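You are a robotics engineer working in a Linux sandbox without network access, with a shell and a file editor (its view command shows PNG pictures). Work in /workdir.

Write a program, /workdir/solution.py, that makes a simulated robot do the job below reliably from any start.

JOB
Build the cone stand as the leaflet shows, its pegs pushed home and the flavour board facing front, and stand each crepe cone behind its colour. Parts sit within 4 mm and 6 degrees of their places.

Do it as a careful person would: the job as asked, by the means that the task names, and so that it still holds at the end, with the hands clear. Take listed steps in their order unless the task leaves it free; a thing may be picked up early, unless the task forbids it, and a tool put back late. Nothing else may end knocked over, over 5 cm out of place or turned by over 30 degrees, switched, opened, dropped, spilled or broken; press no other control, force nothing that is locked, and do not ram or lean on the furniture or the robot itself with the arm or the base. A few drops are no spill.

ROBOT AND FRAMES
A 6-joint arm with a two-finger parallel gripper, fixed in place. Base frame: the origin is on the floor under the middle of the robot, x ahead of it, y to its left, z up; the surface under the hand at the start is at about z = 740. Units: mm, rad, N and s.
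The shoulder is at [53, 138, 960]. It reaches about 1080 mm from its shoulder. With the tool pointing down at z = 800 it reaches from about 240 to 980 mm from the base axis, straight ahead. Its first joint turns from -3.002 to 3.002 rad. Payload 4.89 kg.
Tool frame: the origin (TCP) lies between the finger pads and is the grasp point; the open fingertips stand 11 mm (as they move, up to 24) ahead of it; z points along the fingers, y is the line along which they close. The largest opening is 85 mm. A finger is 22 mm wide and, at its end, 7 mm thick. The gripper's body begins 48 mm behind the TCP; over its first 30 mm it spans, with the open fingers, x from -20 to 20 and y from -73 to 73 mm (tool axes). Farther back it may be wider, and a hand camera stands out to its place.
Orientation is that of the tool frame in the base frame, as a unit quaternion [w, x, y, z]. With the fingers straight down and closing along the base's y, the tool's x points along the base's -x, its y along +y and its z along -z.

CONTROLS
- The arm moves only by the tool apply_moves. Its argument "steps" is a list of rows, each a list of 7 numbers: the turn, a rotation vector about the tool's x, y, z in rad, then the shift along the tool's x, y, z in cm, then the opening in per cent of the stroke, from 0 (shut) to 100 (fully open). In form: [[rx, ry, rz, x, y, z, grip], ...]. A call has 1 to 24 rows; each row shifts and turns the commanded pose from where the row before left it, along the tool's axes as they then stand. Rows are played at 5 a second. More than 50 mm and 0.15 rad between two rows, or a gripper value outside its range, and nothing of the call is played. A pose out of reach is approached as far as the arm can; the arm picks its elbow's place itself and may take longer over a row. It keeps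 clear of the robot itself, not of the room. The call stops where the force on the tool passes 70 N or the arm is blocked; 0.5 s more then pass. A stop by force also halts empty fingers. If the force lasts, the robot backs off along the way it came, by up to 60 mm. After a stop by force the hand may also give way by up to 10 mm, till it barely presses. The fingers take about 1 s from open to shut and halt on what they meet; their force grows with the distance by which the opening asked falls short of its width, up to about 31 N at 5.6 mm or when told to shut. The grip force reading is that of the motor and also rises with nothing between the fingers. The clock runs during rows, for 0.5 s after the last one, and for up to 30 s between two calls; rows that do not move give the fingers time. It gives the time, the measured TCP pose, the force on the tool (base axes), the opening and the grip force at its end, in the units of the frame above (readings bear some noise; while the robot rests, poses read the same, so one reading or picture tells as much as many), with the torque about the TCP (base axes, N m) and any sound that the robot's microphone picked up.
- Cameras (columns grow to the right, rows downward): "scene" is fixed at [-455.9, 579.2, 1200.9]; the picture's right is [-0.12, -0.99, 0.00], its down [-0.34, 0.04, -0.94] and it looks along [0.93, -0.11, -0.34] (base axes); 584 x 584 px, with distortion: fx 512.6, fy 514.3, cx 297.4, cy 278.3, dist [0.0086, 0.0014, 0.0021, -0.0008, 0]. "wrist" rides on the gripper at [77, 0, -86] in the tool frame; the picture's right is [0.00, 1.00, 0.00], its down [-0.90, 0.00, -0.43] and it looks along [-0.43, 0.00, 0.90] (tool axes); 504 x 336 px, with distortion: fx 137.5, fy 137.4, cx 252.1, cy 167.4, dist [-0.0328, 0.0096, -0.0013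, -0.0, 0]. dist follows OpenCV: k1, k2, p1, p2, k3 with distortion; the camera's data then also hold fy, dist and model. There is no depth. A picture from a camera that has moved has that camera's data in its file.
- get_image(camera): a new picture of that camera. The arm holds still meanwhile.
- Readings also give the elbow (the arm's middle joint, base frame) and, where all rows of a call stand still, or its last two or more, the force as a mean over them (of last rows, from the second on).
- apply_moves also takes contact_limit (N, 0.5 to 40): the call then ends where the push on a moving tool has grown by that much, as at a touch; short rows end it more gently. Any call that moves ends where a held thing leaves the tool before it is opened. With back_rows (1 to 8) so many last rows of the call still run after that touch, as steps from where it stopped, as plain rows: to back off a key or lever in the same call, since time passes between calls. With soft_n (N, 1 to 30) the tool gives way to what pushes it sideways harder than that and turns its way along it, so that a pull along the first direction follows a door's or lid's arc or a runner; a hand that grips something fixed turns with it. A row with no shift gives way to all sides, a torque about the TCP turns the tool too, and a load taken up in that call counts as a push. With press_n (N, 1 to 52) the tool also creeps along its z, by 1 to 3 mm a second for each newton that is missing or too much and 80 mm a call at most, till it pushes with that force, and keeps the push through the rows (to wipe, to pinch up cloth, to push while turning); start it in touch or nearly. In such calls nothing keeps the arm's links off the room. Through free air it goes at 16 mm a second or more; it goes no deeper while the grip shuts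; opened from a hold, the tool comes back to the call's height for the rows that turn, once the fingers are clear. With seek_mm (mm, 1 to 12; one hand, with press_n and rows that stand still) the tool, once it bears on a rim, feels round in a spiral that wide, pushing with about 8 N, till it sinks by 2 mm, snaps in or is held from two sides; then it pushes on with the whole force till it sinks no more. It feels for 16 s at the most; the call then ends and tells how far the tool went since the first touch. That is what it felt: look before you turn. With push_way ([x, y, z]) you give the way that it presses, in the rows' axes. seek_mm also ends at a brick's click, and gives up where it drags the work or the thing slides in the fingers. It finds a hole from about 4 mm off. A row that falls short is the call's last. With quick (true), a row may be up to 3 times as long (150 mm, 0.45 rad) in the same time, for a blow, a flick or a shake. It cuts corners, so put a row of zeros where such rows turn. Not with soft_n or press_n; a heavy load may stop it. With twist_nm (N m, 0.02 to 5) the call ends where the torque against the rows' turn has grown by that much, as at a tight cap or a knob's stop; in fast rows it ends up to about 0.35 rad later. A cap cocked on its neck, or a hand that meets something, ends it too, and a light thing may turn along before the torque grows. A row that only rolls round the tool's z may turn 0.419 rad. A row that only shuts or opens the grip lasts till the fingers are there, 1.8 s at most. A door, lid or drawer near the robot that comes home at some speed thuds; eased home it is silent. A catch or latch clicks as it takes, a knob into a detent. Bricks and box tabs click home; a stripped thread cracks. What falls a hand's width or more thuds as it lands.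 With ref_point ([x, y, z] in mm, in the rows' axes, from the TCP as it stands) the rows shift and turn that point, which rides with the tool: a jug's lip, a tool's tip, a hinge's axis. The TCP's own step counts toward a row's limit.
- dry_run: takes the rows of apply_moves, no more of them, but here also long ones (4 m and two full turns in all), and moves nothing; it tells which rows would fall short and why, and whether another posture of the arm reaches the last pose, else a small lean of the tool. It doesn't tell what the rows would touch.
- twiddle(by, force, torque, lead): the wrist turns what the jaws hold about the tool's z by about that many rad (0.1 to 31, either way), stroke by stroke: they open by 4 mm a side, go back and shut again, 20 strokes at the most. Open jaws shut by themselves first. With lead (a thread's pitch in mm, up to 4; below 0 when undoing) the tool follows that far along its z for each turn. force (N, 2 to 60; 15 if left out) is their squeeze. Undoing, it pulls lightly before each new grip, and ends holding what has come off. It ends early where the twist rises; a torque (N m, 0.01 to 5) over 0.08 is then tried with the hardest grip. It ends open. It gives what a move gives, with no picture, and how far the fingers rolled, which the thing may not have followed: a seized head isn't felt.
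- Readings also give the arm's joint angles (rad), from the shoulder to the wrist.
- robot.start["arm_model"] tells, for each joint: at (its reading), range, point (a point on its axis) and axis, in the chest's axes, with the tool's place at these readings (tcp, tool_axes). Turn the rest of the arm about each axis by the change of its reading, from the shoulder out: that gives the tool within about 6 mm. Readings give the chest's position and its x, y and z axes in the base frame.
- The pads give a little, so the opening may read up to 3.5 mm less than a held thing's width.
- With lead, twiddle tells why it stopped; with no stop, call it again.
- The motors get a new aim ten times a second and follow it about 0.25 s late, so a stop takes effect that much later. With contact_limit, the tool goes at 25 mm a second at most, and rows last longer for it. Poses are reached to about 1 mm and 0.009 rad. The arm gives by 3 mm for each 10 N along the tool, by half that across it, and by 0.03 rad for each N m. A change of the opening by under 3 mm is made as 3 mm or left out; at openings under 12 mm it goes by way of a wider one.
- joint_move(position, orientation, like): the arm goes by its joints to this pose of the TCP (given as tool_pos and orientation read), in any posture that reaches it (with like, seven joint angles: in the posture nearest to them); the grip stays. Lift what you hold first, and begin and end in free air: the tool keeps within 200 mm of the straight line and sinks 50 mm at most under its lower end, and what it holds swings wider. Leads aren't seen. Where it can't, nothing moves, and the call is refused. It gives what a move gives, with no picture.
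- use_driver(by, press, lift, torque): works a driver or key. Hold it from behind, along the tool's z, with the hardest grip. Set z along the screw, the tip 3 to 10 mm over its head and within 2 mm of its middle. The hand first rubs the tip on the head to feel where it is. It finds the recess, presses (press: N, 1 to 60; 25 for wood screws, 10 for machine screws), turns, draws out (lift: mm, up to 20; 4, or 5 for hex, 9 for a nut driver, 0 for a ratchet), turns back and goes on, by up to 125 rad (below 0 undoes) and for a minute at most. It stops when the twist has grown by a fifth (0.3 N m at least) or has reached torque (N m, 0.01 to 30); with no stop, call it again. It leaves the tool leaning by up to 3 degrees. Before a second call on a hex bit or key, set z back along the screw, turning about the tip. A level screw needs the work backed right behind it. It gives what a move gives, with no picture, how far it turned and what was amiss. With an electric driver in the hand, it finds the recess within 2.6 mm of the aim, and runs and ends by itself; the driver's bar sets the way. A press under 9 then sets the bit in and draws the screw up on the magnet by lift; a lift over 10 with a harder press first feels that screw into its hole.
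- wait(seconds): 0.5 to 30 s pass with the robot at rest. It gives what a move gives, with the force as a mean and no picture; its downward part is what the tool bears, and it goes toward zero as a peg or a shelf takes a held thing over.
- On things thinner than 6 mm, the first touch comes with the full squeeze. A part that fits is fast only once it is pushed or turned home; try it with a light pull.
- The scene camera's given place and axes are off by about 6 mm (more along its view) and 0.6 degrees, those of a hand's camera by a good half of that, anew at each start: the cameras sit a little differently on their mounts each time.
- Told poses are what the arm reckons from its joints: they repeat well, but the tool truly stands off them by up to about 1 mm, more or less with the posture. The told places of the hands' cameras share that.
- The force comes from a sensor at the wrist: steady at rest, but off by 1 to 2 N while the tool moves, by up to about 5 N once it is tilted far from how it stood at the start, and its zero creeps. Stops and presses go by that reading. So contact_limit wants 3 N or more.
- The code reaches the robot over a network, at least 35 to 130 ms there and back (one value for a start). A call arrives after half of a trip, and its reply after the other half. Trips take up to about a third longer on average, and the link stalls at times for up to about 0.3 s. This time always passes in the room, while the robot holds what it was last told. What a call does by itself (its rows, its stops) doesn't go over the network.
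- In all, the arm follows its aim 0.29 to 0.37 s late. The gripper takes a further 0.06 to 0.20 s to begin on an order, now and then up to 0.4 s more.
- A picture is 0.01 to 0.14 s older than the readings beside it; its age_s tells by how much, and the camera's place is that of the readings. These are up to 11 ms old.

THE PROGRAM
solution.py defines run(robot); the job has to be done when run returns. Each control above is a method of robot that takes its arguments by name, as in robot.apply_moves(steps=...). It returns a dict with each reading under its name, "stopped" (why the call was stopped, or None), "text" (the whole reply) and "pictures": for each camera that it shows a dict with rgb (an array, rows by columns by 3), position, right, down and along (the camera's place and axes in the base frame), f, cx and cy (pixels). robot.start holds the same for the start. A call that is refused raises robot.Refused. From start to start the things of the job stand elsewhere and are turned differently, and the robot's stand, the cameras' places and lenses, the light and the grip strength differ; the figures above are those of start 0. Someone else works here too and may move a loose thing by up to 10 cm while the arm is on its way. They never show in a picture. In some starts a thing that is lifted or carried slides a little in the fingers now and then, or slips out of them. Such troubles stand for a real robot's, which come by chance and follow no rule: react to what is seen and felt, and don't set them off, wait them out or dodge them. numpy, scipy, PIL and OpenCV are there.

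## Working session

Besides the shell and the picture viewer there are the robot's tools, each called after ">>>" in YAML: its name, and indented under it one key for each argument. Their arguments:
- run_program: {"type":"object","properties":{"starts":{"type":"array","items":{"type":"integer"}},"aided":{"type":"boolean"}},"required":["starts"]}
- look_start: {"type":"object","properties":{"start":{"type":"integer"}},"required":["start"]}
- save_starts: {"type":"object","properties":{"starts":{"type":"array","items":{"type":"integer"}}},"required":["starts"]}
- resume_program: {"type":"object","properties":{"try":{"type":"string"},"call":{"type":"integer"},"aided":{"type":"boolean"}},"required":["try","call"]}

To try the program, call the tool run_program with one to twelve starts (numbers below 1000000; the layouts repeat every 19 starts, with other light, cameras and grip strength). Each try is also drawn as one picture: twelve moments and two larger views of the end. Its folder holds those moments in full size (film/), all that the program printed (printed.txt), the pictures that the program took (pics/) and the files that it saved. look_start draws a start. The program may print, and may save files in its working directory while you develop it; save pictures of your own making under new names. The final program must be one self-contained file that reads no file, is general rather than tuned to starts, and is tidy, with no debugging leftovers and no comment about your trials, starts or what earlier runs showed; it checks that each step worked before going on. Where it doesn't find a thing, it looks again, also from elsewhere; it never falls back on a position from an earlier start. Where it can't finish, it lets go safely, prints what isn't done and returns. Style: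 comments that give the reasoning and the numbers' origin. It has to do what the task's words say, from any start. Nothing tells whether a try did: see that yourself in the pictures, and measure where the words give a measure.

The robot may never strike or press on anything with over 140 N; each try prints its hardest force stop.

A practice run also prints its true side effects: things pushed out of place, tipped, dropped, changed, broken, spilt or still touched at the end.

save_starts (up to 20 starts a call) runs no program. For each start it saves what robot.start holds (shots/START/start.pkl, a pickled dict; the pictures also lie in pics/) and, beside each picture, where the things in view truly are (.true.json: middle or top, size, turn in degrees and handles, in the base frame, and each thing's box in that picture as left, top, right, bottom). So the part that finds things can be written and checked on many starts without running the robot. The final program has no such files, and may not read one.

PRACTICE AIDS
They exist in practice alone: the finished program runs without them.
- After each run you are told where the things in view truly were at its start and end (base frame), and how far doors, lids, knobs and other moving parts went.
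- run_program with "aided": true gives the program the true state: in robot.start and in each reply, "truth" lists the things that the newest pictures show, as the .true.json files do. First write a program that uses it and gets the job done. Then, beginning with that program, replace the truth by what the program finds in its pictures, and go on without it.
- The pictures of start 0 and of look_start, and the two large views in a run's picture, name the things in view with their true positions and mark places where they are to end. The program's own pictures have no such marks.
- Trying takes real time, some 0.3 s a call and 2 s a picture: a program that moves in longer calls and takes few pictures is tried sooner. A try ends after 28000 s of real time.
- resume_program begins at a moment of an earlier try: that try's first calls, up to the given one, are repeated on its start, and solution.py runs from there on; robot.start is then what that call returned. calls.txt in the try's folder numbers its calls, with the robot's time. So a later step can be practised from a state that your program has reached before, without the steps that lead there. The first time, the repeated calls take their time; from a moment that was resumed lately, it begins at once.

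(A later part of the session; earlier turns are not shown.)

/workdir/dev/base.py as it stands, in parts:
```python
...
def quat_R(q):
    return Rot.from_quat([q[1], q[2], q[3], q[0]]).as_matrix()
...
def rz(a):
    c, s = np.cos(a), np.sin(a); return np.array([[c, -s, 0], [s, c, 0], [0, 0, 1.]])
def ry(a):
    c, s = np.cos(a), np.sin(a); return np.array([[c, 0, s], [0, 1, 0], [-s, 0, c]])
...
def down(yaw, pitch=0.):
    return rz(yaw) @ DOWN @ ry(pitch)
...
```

View /workdir/v/a.png

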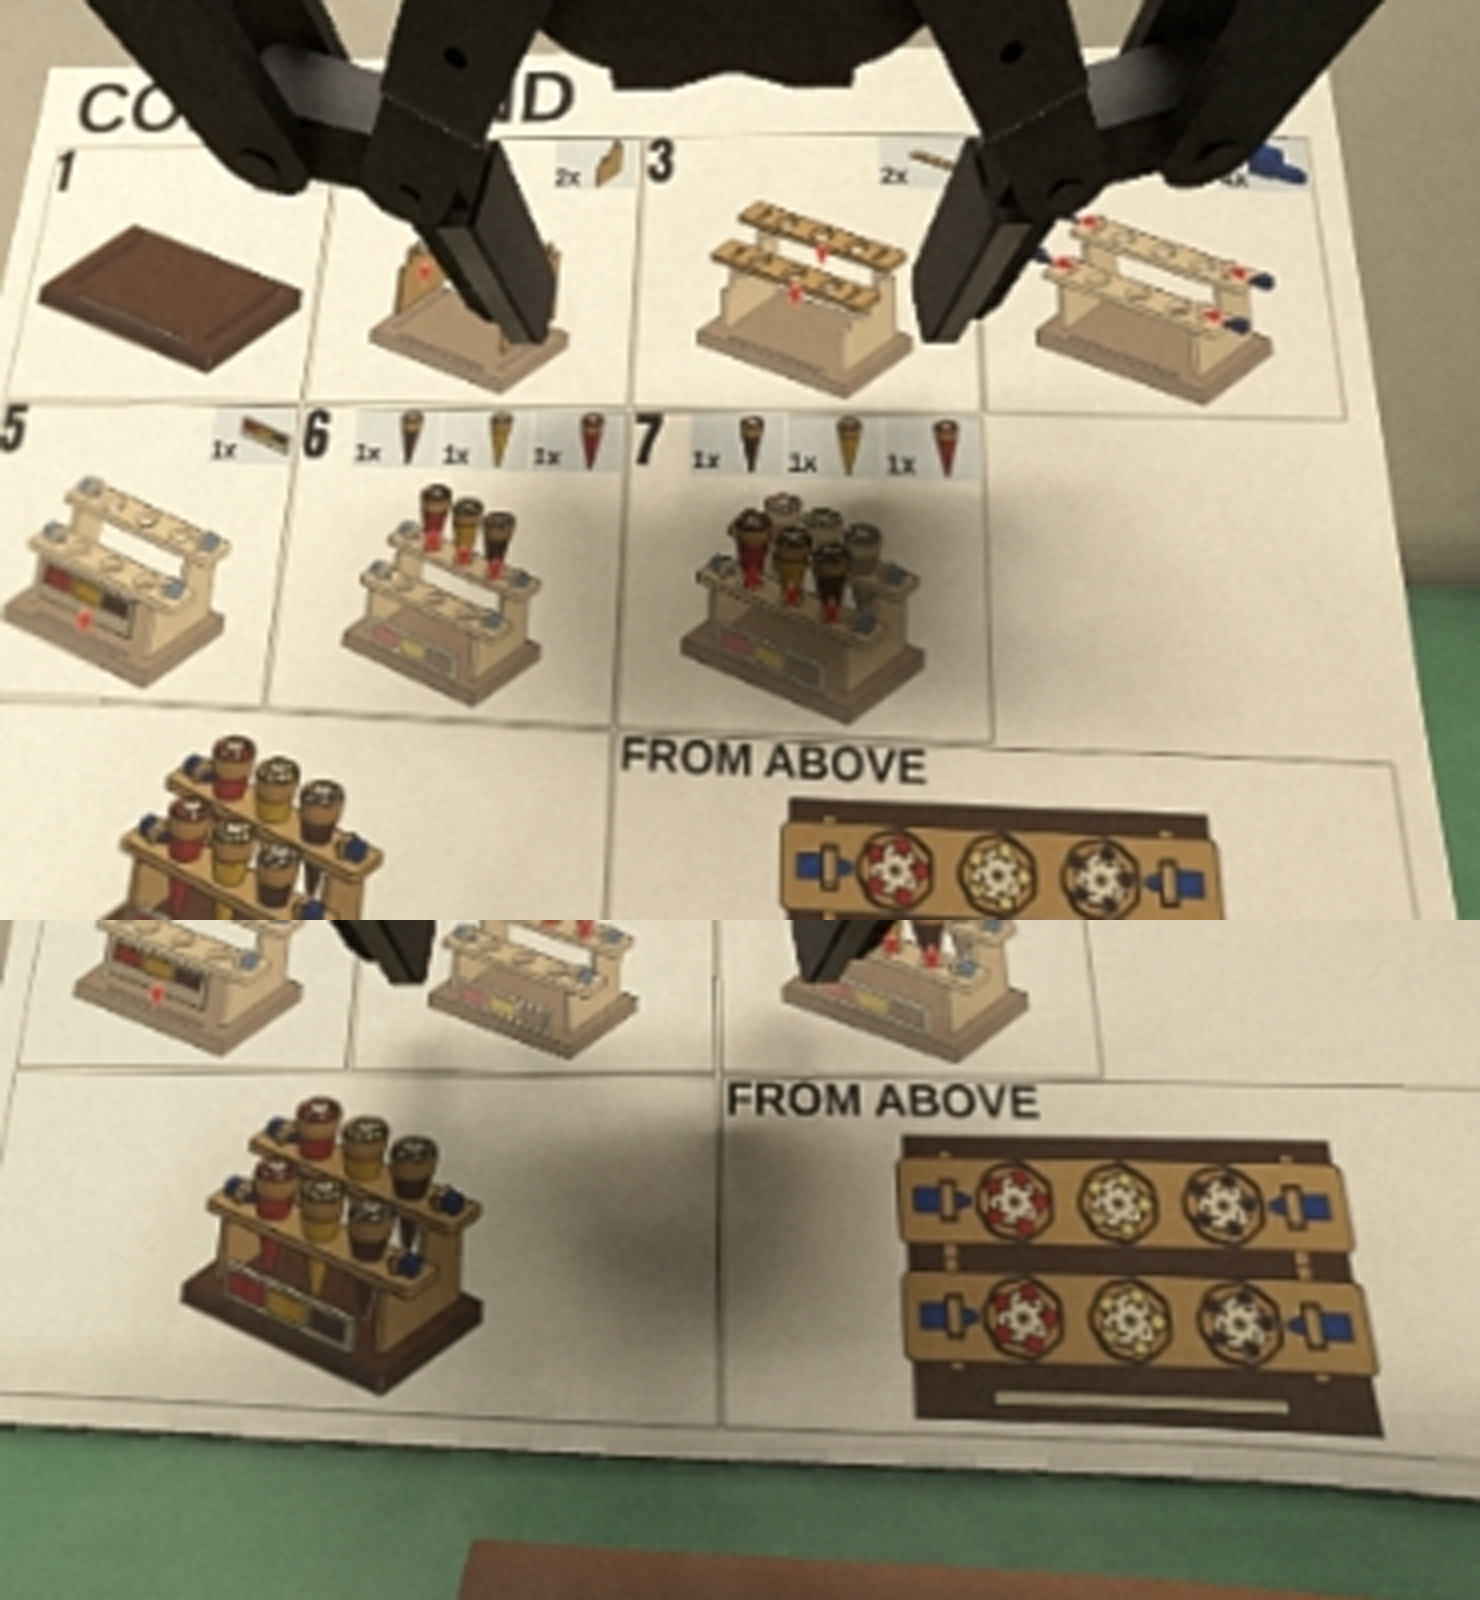

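View /workdir/v/b.png

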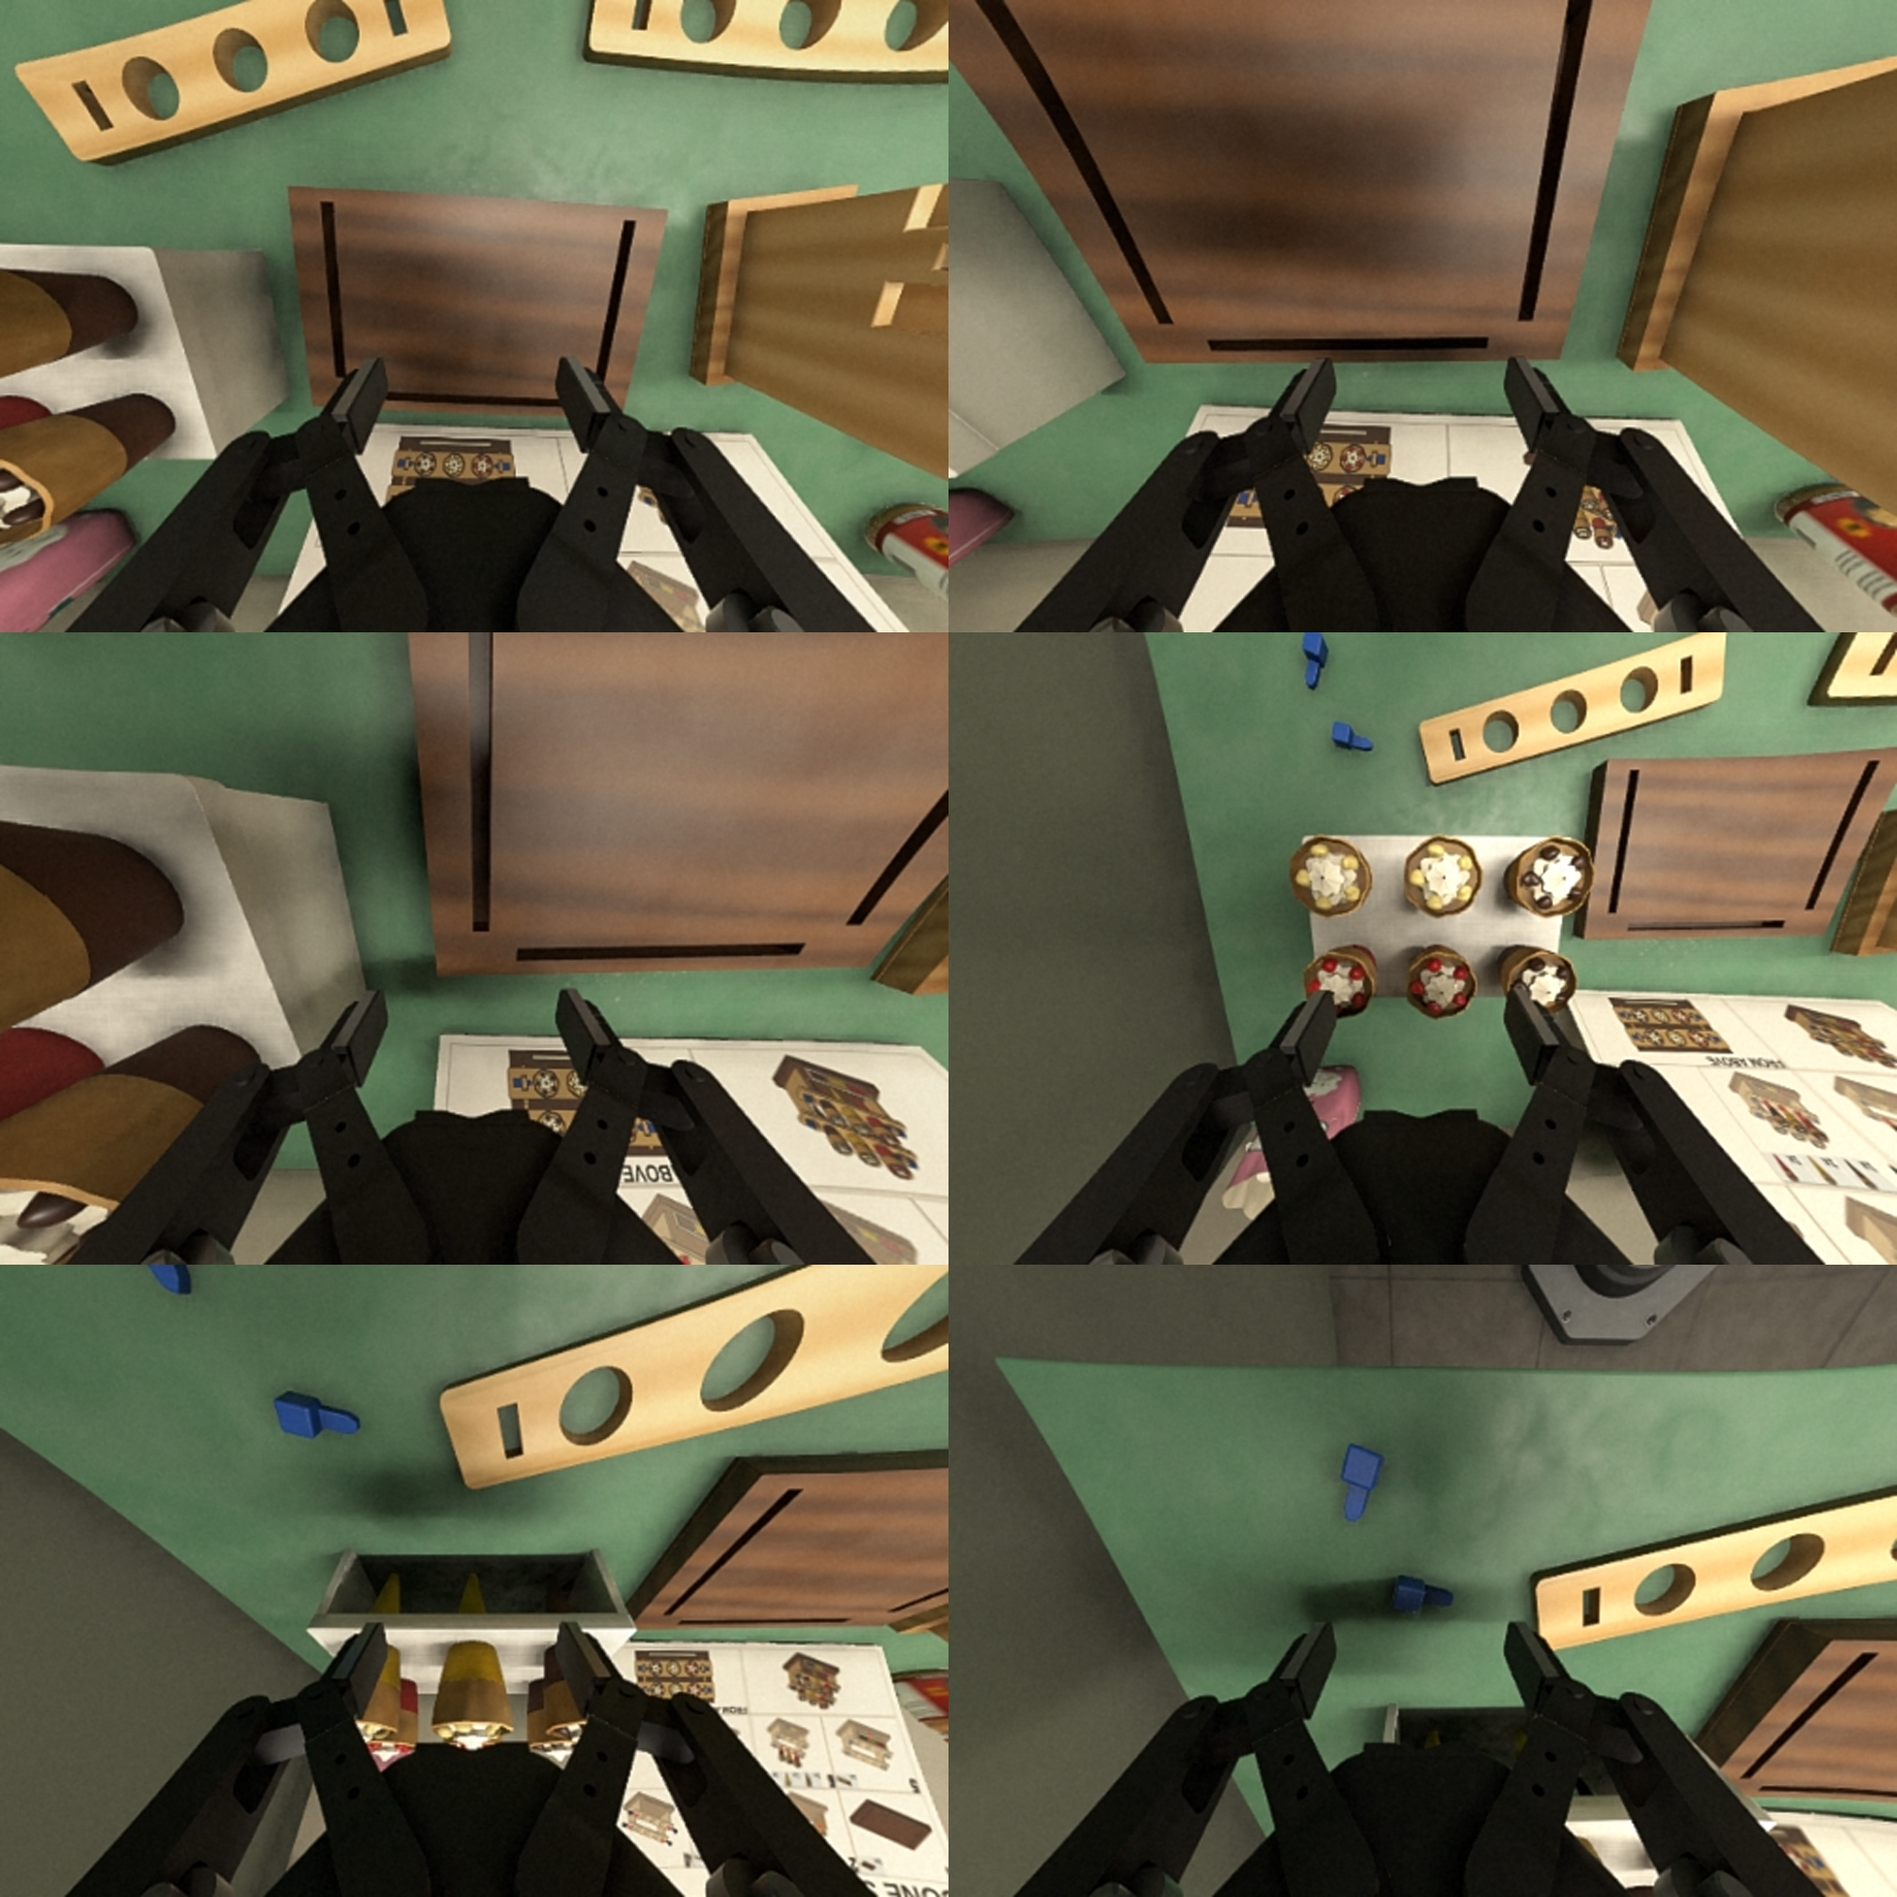

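View /workdir/v/c.png

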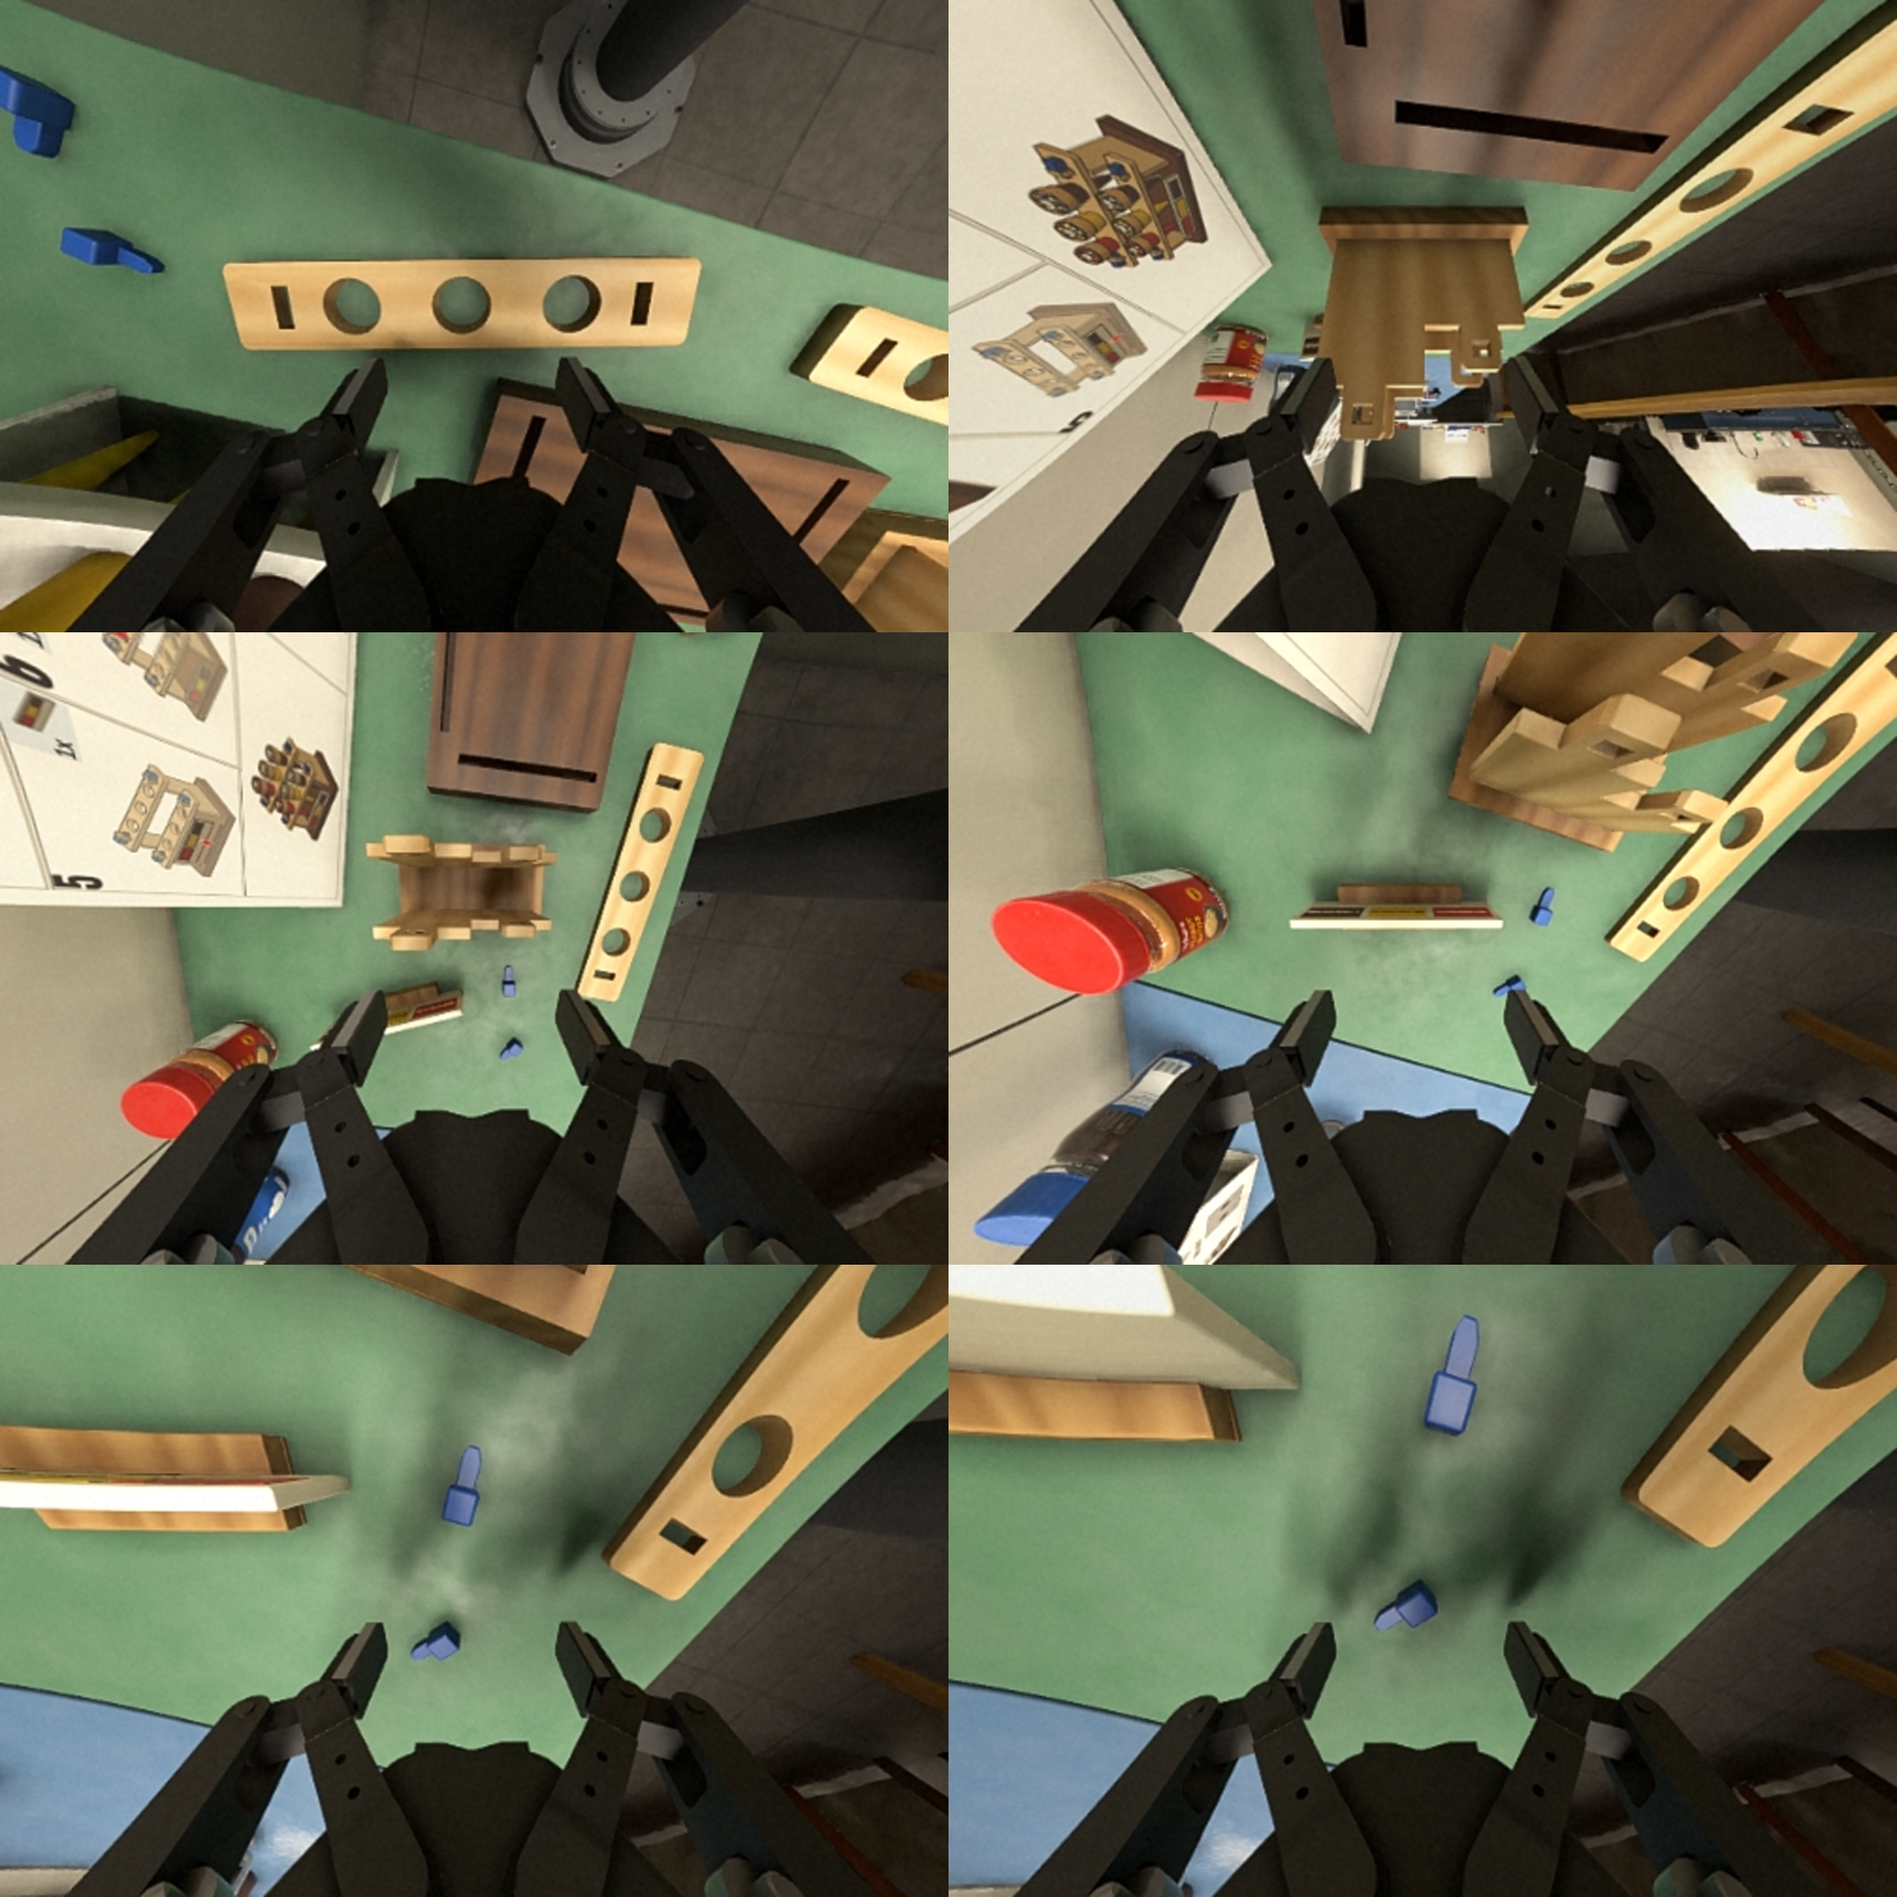

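```bash
cd /workdir; cat > dev/ex2.py <<'EOF'
class Arm:
    def __init__(s, robot):
        s.robot = robot; s.take(robot.start); s.grip = 100.; s.cp, s.cR = s.p.copy(), s.R.copy()
    def take(s, r):
        s.r = r; s.p = np.array(r['tool_pos'], float); s.R = quat_R(r['orientation']); return r
    def rows(s, way, grip, step=45., turn=.14):
        p, R, out = s.cp, s.cR, []
        for (p1, R1) in way:
            p1 = np.array(p1, float); rv = Rot.from_matrix(R.T @ R1).as_rotvec()
            n = max(1, int(np.ceil(max(np.linalg.norm(p1 - p) / step, np.linalg.norm(rv) / turn))))
            d = (p1 - p) / n
            for i in range(n):
                out.append([*(rv / n), *(R.T @ d / 10), grip]); R = R @ Rot.from_rotvec(rv / n).as_matrix()
            p = p1
        s.cp, s.cR = p, R
        return [[float(v) for v in r] for r in out]
    def go(s, p, R, grip=None, still=0, **kw):
        if grip is not None: s.grip = grip
        rows = s.rows([(p, R)], s.grip) + [[0, 0, 0, 0, 0, 0, s.grip]] * still
        for i in range(0, len(rows), 24):
            s.take(s.robot.apply_moves(steps=rows[i:i + 24], **kw))
        s.show('go')
    def show(s, t):
        print(t, np.round(s.cp, 1), 'err', np.round(s.p - s.cp, 2), np.round(Rot.from_matrix(s.R @ s.cR.T).as_rotvec(), 3), s.r['stopped'], s.r['time_s'], s.r['contact_force'], s.r['width'], s.r['gripper_force'])
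    def look(s, cam='wrist'):
        r = s.robot.get_image(camera=cam); return r

def run(robot):
    a = Arm(robot); log = []
    def shot(tag, cam='wrist'):
        r = a.look(cam); log.append((tag, a.r, r))
    def view(tag, at, dist, yaw, pitch):
        R = down(np.radians(yaw)) @ ry(-np.radians(90 - pitch - 25.5))
        p = np.array(at) - dist * R @ [-.43, 0, .9] + R @ [-.9, 0, -.43] * dist * .35 - R @ [77, 0, -86]
        a.go(p, R, still=2); shot(tag)
    a.go(a.cp, a.cR); a.go(a.cp, a.cR)
    P = np.array([450, 350, 1000.]); R = down(np.radians(45))
    a.go(P, R); a.take(robot.wait(seconds=.5)); a.show('wait'); a.take(robot.wait(seconds=1)); a.show('wait'); a.go(P, R); a.go(P, R)
    for i in (1, 2, 3, 4, 3, 2, 1, 0): a.go(P + [.3 * i, 0, 0], R)
    for i in (1, 2, 3, 2, 1, 0): a.go(P + [0, 0, -10 * i], R)
    for i in (1, 2, 3, 2, 1, 0): a.go(P, rz(.003 * i) @ R)
    pl = [595, 458, 766]
    for yaw, pit, d in ((45, 75, 250), (45, 64.5, 200), (135, 64.5, 200), (-45, 64.5, 220)):
        t = [x for x in (log[-1][2] if log else robot.start)['truth'] if 'plinth' in x['name']]
        if t: pl = [*t[0]['centre'][:2], 766]
        a.go(np.r_[a.cp[:2], 1000], down(np.radians(yaw)))
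        view('plinth', np.array(pl) + [0, 0, 40], d, yaw, pit)
    a.go(np.r_[a.cp[:2], 1050], down(np.radians(45)))
    for yaw in (45, 142, -38):
        a.go(np.r_[a.cp[:2], 1050], down(np.radians(yaw)))
        view('cheek', [405, 624, 890], 150, yaw, 64.5)
    a.go(np.r_[a.cp[:2], 1050], down(np.radians(-38)))
    view('cheek', [383, 641, 850], 160, -38, 30)
    a.go(np.r_[a.cp[:2], 1050], down(np.radians(45)))
    a.go(np.r_[450, 550, 1050], down(np.radians(142)))
    view('cheek', [427, 607, 870], 150, 142, 30)
    view('cheek', [427, 607, 850], 145, 142, 15)
    a.go(np.r_[450, 550, 1050], down(np.radians(45)))
    a.go([290, 471, 1000], down(np.radians(45)))
    for yaw in (41, -49, 131):
        view('shelf', [290, 471, 752], 150, yaw, 64.5)
    for yaw in (143, 53, -37):
        view('peg', [198, 717, 748], 115, yaw, 64.5)
    a.go([150, 600, 1100], down(np.radians(45)))
    for yaw in (173, 83):
        a.go([-200, 550, 1080], down(np.radians(yaw)))
        for g in ((100, 60, 35, 19, 10, 0) if yaw == 173 else (100, 10)):
            a.go(a.cp, a.cR, g, still=6); shot('grip', 'scene')
            if yaw == 173: shot('gripw')
    pickle.dump(log, open('log.pkl', 'wb'))
EOF
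cat dev/base.py dev/ex2.py > solution.py; python3 -c "
exec(open('solution.py').read())
def view(at, dist, yaw, pitch):
        R = down(np.radians(yaw)) @ ry(-np.radians(90 - pitch - 25.5))
        p = np.array(at) - dist * R @ [-.43, 0, .9] + R @ [-.9, 0, -.43] * dist * .35 - R @ [77, 0, -86]
        print(p, p+R@[77,0,-86])
view([595,458,806],200,-45,64.5)
view([595,458,806],200,135,64.5)
view([405, 624, 890], 150, 45, 64.5)
view([383, 641, 850], 160, -38, 30)
view([427, 607, 870], 150, 142, 30)
view([427, 607, 850], 145, 142, 15)
view([290, 471, 752], 150, 41, 64.5)
view([198, 717, 748], 115, 53, 64.5)
"
```

```text
[633.18376618 419.81623382 930.1       ] [ 578.73654403  474.26345597 1016.1       ]
[556.81623382 496.18376618 930.1       ] [ 611.26345597  441.73654403 1016.1       ]
[447.24963018 666.24963018 961.575     ] [ 392.80240802  611.80240802 1047.575     ]
[384.42091792 639.88985725 950.83568305] [296.03081322 708.94777558 978.09725502]
[420.1435079  612.35687872 962.82960461] [508.53361261 543.29896039 990.09117659]
[435.86832908 600.07130196 938.94450806] [526.80667133 529.02248226 936.24578087]
[335.09389742 510.19952698 823.575     ] [276.98125974 459.68298175 909.575     ]
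[236.3807531  767.93297965 782.8075    ] [190.04099632 706.43804538 868.8075    ]
```

```bash
cd /workdir; python3 - <<'EOF'
s=open('dev/ex2.py').read()
s=s.replace("def view(tag, at, dist, yaw, pitch):","def view(tag, at, dist, yaw, pitch, off=.35):").replace("dist * .35","dist * off")
s=s.replace("view('cheek', [383, 641, 850], 160, -38, 30)","view('cheek', [383, 641, 860], 155, -38, 20, 0)")
s=s.replace("view('cheek', [427, 607, 850], 145, 142, 15)","view('cheek', [427, 607, 850], 150, 142, 20, 0)")
open('dev/ex2.py','w').write(s)
EOF
cat dev/base.py dev/ex2.py > solution.py
```

```text
(no output)
```

>>> run_program:
  starts: [0]
  aided: true

```text
start 0: the program ran to its end; ended at 121 s after 98 calls; force stops 1, the hardest at 70 N; side effects: stand shelf on the floor; picture: runs/004_start0/film.png
truly, at the start (base frame, mm): stand plinth middle [595.0, 458.0, 753.0], turned 132.0 degrees; stand cheek middle [383.0, 641.0, 825.0], turned -38.0 degrees; stand cheek middle [427.0, 607.0, 825.0], turned -38.0 degrees; cone shelf middle [290.0, 471.0, 746.0], turned -49.0 degrees; locking peg middle [198.0, 717.0, 748.0], turned -76.0 degrees; locking peg middle [729.0, 14.0, 748.0], turned -155.0 degrees; red crepe cone middle [841.0, 290.0, 814.0], turned -45.0 degrees; yellow crepe cone middle [840.0, 184.0, 814.0], turned -45.0 degrees; brown crepe cone middle [735.0, 289.0, 814.0], turned -45.0 degrees; cone shelf middle [583.0, 216.0, 746.0], turned -30.0 degrees; locking peg middle [285.0, 656.0, 748.0], turned 143.0 degrees; locking peg middle [750.0, 83.0, 748.0], turned -59.0 degrees; red crepe cone middle [894.0, 238.0, 814.0], turned -45.0 degrees; yellow crepe cone middle [788.0, 236.0, 814.0], turned -45.0 degrees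; brown crepe cone middle [789.0, 342.0, 814.0], turned -45.0 degrees; flavour board middle [342.0, 795.0, 773.0], turned 68.0 degrees
truly, at the end (base frame, mm): stand plinth middle [648.0, 458.0, 753.0], turned 122.0 degrees; stand cheek middle [383.0, 641.0, 825.0], turned -38.0 degrees; stand cheek middle [427.0, 607.0, 825.0], turned -38.0 degrees; cone shelf middle [290.0, 471.0, 746.0], turned -49.0 degrees; locking peg middle [198.0, 717.0, 748.0], turned -76.0 degrees; locking peg middle [729.0, 14.0, 748.0], turned -155.0 degrees; red crepe cone middle [848.0, 282.0, 814.0], turned -47.0 degrees; yellow crepe cone middle [842.0, 176.0, 814.0], turned -47.0 degrees; brown crepe cone middle [741.0, 284.0, 814.0], turned -47.0 degrees; cone shelf middle [648.0, -62.0, 6.0], turned -51.0 degrees; locking peg middle [285.0, 656.0, 748.0], turned 143.0 degrees; locking peg middle [750.0, 83.0, 748.0], turned -59.0 degrees; red crepe cone middle [898.0, 228.0, 814.0], turned -47.0 degrees; yellow crepe cone middle [792.0, 230.0, 814.0], turned -47.0 degrees; brown crepe cone middle [797.0, 336.0, 814.0], turned -47.0 degrees; flavour board middle [342.0, 795.0, 773.0], turned 68.0 degrees
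, -0.5] 85.2 0.1
go [420.1 612.4 962.8] err [ 104.46 -144.06  -69.03] [-2.200e-02  1.000e-03  1.122e+00] None 65.7 [-0.9, 1.6, 1.1] 85.2 0.1
go [447.  591.3 893.7] err [ 108.96 -108.84  -68.71] [-0.021 -0.004  1.126] None 67.3 [-1.1, 1.6, 1.7] 85.2 0.2
go [ 450.  550. 1050.] err [142.7 -79.5 -67.9] [-1.900e-02  1.000e-03  1.122e+00] None 70.8 [-0.4, 0.1, -0.7] 85.2 0.0
go [ 290.  471. 1000.] err [ 304.8 -180.6  -64.7] [-0.015 -0.002  1.124] None 72.5 [-0.2, -0.1, -0.4] 85.2 0.1
go [335.1 510.2 823.6] err [ 252.71 -168.1   -52.48] [-0.036 -0.061  1.1  ] None 74.6 [7.7, -13.3, 29.5] 86.4 1.4
go [329.2 425.9 823.6] err [ 292.9  -104.11  -54.98] [-0.062  0.003  1.786] stopped in row 10: the force on the tool passed its limit at 70 N (the readings are from after the stop); the commanded pose is now the measured one 77.0 [-4.3, -0.1, 7.3] 84.0 0.1
go [250.8 516.1 823.6] err [ 300.4  -290.09  -56.28] [-0.046  0.003  1.778] None 83.5 [0.3, 0.3, -0.2] 85.2 0.0
go [147.1 755.4 782.8] err [ 193.63 -680.38  -58.21] [-4.900e-02 -1.000e-03  1.777e+00] None 85.8 [0.2, 0.3, 0.2] 85.2 0.2
go [236.4 767.9 782.8] err [  83.32 -637.43  -60.11] [-0.052  0.014  2.308] None 88.4 [0.1, -0.1, -0.2] 85.2 0.1
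go [248.9 678.6 782.8] err [  71.47 -549.32  -60.01] [ 0.028 -0.047 -2.411] None 89.4 [0.3, 0.1, -0.3] 85.2 0.0
go [ 150.  600. 1100.] err [ 181.9 -339.2  -63. ] [ 0.026 -0.042 -2.414] None 92.3 [0.0, 0.1, -0.8] 85.2 0.0
go [-200.  550. 1080.] err [760.1 -19.1 -61.2] [ 0.029 -0.041 -2.41 ] None 96.2 [-0.1, -0.2, -0.2] 85.2 0.0
go [-200.  550. 1080.] err [760.1 -19.3 -60.9] [ 0.031 -0.038 -2.412] None 98.3 [-0.1, -0.1, -0.3] 85.2 0.1
go [-200.  550. 1080.] err [760.1 -19.3 -60.9] [ 0.031 -0.038 -2.412] None 100.9 [-0.2, 0.1, -0.4] 51.2 0.1
go [-200.  550. 1080.] err [760.1 -19.3 -60.9] [ 0.031 -0.038 -2.412] None 103.5 [-0.2, 0.0, -0.2] 30.4 0.0
go [-200.  550. 1080.] err [760.1 -19.3 -60.9] [ 0.031 -0.038 -2.412] None 106.2 [-0.3, 0.0, -0.4] 16.3 0.0
go [-200.  550. 1080.] err [760.1 -19.3 -60.9] [ 0.031 -0.038 -2.412] None 108.6 [-0.3, 0.2, -0.4] 8.8 0.1
go [-200.  550. 1080.] err [760.1 -19.3 -60.9] [ 0.031 -0.038 -2.412] None 111.0 [0.0, 0.2, -0.4] 0.0 24.6
go [-200.  550. 1080.] err [760.  -19.4 -60.7] [ 0.026 -0.046 -2.411] None 114.2 [-0.1, 0.3, -0.5] 0.0 25.0
go [-200.  550. 1080.] err [760.  -19.4 -60.9] [ 0.026 -0.046 -2.411] None 117.5 [-0.2, 0.3, -0.6] 84.8 0.0
go [-200.  550. 1080.] err [760.  -19.4 -60.9] [ 0.026 -0.046 -2.411] None 120.9 [-0.2, 0.3, -0.7] 8.3 0.1
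```

```bash
cd /workdir; head -48 runs/004_start0/printed.txt | cut -c1-330
```

```text
go [ 537.4  159.4 1047.5] err [ 0.  -0.1  0. ] [0. 0. 0.] None 1.6 [0.1, 0.1, 0.0] 85.2 0.0
go [ 537.4  159.4 1047.5] err [ 0.  -0.1  0. ] [0. 0. 0.] None 2.5 [0.0, -0.1, -0.3] 85.2 0.0
go [ 450.  350. 1000.] err [-0.9  0.2 -0.7] [ 0.     0.    -0.001] None 4.4 [0.2, -0.2, -0.3] 85.2 0.0
wait [ 450.  350. 1000.] err [-0.9  0.1 -0.7] [-0.003  0.001 -0.001] None 5.4 [0.2, -0.2, -0.3] 85.2 0.1
wait [ 450.  350. 1000.] err [-0.9  0.1 -0.7] [-0.003  0.001 -0.001] None 7.0 [0.2, -0.1, -0.1] 85.2 0.1
go [ 450.  350. 1000.] err [-0.9  0.1 -0.7] [-0.003  0.001 -0.001] None 7.9 [0.2, -0.3, -0.3] 85.2 0.1
go [ 450.  350. 1000.] err [-0.9  0.1 -0.7] [-0.003  0.001 -0.001] None 8.8 [0.0, -0.3, -0.4] 85.2 0.0
go [ 450.3  350.  1000. ] err [-0.3 -0.1 -0.7] [-0.003  0.001 -0.001] None 9.7 [-0.1, -0.3, -0.3] 85.2 0.1
go [ 450.6  350.  1000. ] err [-0.6 -0.1 -0.7] [-0.003  0.001 -0.001] None 10.6 [0.0, -0.2, -0.6] 85.2 0.0
go [ 450.9  350.  1000. ] err [-0.9 -0.1 -0.7] [-0.003  0.001 -0.001] None 11.4 [0.1, -0.1, -0.1] 85.2 0.0
go [ 451.2  350.  1000. ] err [-0.1 -0.1  0.4] [-0.003  0.001 -0.001] None 12.3 [0.0, -0.3, -0.2] 85.2 0.0
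go [ 450.9  350.  1000. ] err [0.2 0.  0.3] [-0.003  0.001 -0.001] None 13.2 [0.0, -0.1, -0.4] 85.2 0.0
go [ 450.6  350.  1000. ] err [-0.6  0.1  0.4] [-0.003  0.001 -0.001] None 14.2 [0.3, -0.1, -0.4] 85.2 0.2
go [ 450.3  350.  1000. ] err [-0.2  0.1  0.4] [-0.003  0.001 -0.001] None 15.0 [0.0, -0.4, -0.2] 85.2 0.1
go [ 450.  350. 1000.] err [0.1 0.1 0.4] [-0.003  0.001 -0.001] None 15.9 [0.2, -0.4, -0.4] 85.2 0.0
go [450. 350. 990.] err [0.2 0.  0.1] [-0.003  0.001 -0.001] None 16.8 [-0.1, 0.4, 0.3] 85.2 0.1
go [450. 350. 980.] err [-0.1 -0.1 -0.5] [-0.003  0.001 -0.001] None 17.7 [-0.1, 0.0, 0.1] 85.2 0.1
go [450. 350. 970.] err [ 0.  -0.1 -0.1] [-0.003  0.001 -0.001] None 18.6 [-0.3, 0.0, 0.3] 85.2 0.0
go [450. 350. 980.] err [-0.2 -0.2 -0.2] [-0.002 -0.001 -0.001] None 19.5 [0.1, 0.2, -0.3] 85.2 0.1
go [450. 350. 990.] err [-0.2  0.   0.2] [-0.002 -0.001 -0.001] None 20.4 [-0.6, -0.1, -0.2] 85.2 0.0
go [ 450.  350. 1000.] err [-0.1 -0.2 -0.4] [-0.003  0.001 -0.001] None 21.3 [-0.2, -0.2, -0.2] 85.2 0.0
go [ 450.  350. 1000.] err [-0.1 -0.2 -0.3] [-0.003  0.001  0.004] None 22.2 [-0.4, -0.1, -0.5] 85.2 0.0
go [ 450.  350. 1000.] err [-0.1 -0.2 -0.3] [-0.003  0.001  0.001] None 23.1 [-0.2, 0.0, -0.5] 85.2 0.1
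go [ 450.  350. 1000.] err [-0.1 -0.2 -0.3] [-0.003  0.001 -0.002] None 24.0 [-0.3, 0.0, -0.4] 85.2 0.0
go [ 450.  350. 1000.] err [-0.1 -0.2 -0.3] [-0.003  0.001  0.001] None 24.9 [-0.1, 0.0, -0.5] 85.2 0.0
go [ 450.  350. 1000.] err [-0.1 -0.2 -0.3] [-0.003  0.001  0.004] None 25.8 [-0.4, -0.1, -0.4] 85.2 0.1
go [ 450.  350. 1000.] err [-0.1 -0.2 -0.3] [-0.002 -0.001 -0.001] None 26.7 [-0.3, 0.2, -0.5] 85.2 0.2
go [ 450.  350. 1000.] err [-0.1 -0.2 -0.3] [-0.002 -0.001 -0.001] None 27.6 [-0.4, -0.2, -0.2] 85.2 0.0
go [651.3 514.3 970.9] err [ 0.29 -0.11 -0.47] [ 0.001  0.002 -0.002] None 29.9 [-0.4, 0.1, 0.3] 85.2 0.0
go [ 651.3  514.3 1000. ] err [-0.91 -0.31 -0.1 ] [-0.002 -0.001 -0.001] None 31.0 [-0.1, 0.1, -0.2] 85.2 0.0
go [633.2 496.2 930.1] err [-0.18 -0.28 -0.2 ] [-0.002 -0.001 -0.001] None 32.5 [0.1, 0.1, 0.5] 85.2 0.1
go [ 633.2  496.2 1000. ] err [-0.58  0.02 -0.6 ] [-0.002  0.001  0.001] None 35.7 [-0.1, 0.5, 0.2] 85.2 0.1
go [556.8 496.2 930.1] err [-0.12 -0.28 -0.4 ] [-0.001  0.003  0.001] None 37.4 [0.4, 0.1, 0.2] 85.2 0.2
go [ 556.8  496.2 1000. ] err [ -0.62   0.52 -42.  ] [ 1.000e-03 -3.000e-03 -1.841e+00] None 40.1 [0.0, 0.2, -0.3] 85.2 0.1
go [631.6 421.4 951.1] err [-167.46   23.66  -41.51] [ 1.000e-03 -3.000e-03 -1.841e+00] None 41.8 [0.3, 0.3, 0.1] 85.2 0.1
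go [ 631.6  421.4 1050. ] err [-167.36   23.96 -139.4 ] [-0.003  0.015  2.888] None 42.8 [-0.1, 0.4, 0.0] 85.2 0.0
go [ 631.6  421.4 1050. ] err [-167.26   24.06 -139.3 ] [-0.003  0.015  2.888] None 43.7 [-0.1, 0.2, -0.4] 85.2 0.1
go [447.2 666.2 961.6] err [  19.35 -228.15  -53.18] [-0.017  0.012  2.88 ] None 44.6 [-0.4, 0.4, 0.0] 85.2 0.0
go [ 447.2  666.2 1050. ] err [  18.35 -226.85 -141.4 ] [-0.015 -0.004  1.187] None 45.6 [-0.2, 0.3, 0.1] 85.2 0.1
go [357.9 660.8 961.6] err [ 101.98 -234.89  -67.38] [-0.021  0.003  1.179] None 46.5 [-0.1, 0.5, 0.0] 85.2 0.0
go [ 357.9  660.8 1050. ] err [ 101.78 -233.69  -68.5 ] [-0.019 -0.002  1.171] None 51.8 [-0.2, 0.3, -0.2] 85.2 0.0
go [452.1 587.2 961.6] err [ 112.32 -102.21  -68.48] [-0.018 -0.     1.171] None 53.7 [-0.5, 0.2, -0.2] 85.2 0.1
go [ 452.1  587.2 1050. ] err [ 111.12 -101.21  -68.2 ] [-0.019 -0.002  1.173] None 54.9 [-0.4, 0.3, -0.2] 85.2 0.1
go [359.3 659.5 905.4] err [ 103.53 -233.64  -68.51] [-2.300e-02  1.000e-03  1.175e+00] None 57.2 [1.3, -0.7, -3.4] 85.2 0.0
go [ 359.3  659.5 1050. ] err [ 101.23 -231.14  -68.5 ] [-0.016  0.     1.174] None 60.3 [0.0, 0.1, -0.4] 85.2 0.0
go [ 450.  550. 1050.] err [142.8 -80.6 -68.2] [-0.024  0.002  1.121] None 63.6 [-0.4, 0.1, -0.5] 85.2 0.1
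go [420.1 612.4 962.8] err [ 104.46 -144.06  -69.03] [-2.200e-02  1.000e-03  1.122e+00] None 65.7 [-0.9, 1.6, 1.1] 85.2 0.1
go [447.  591.3 893.7] err [ 108.96 -108.84  -68.71] [-0.021 -0.004  1.126] None 67.3 [-1.1, 1.6, 1.7] 85.2 0.2
```

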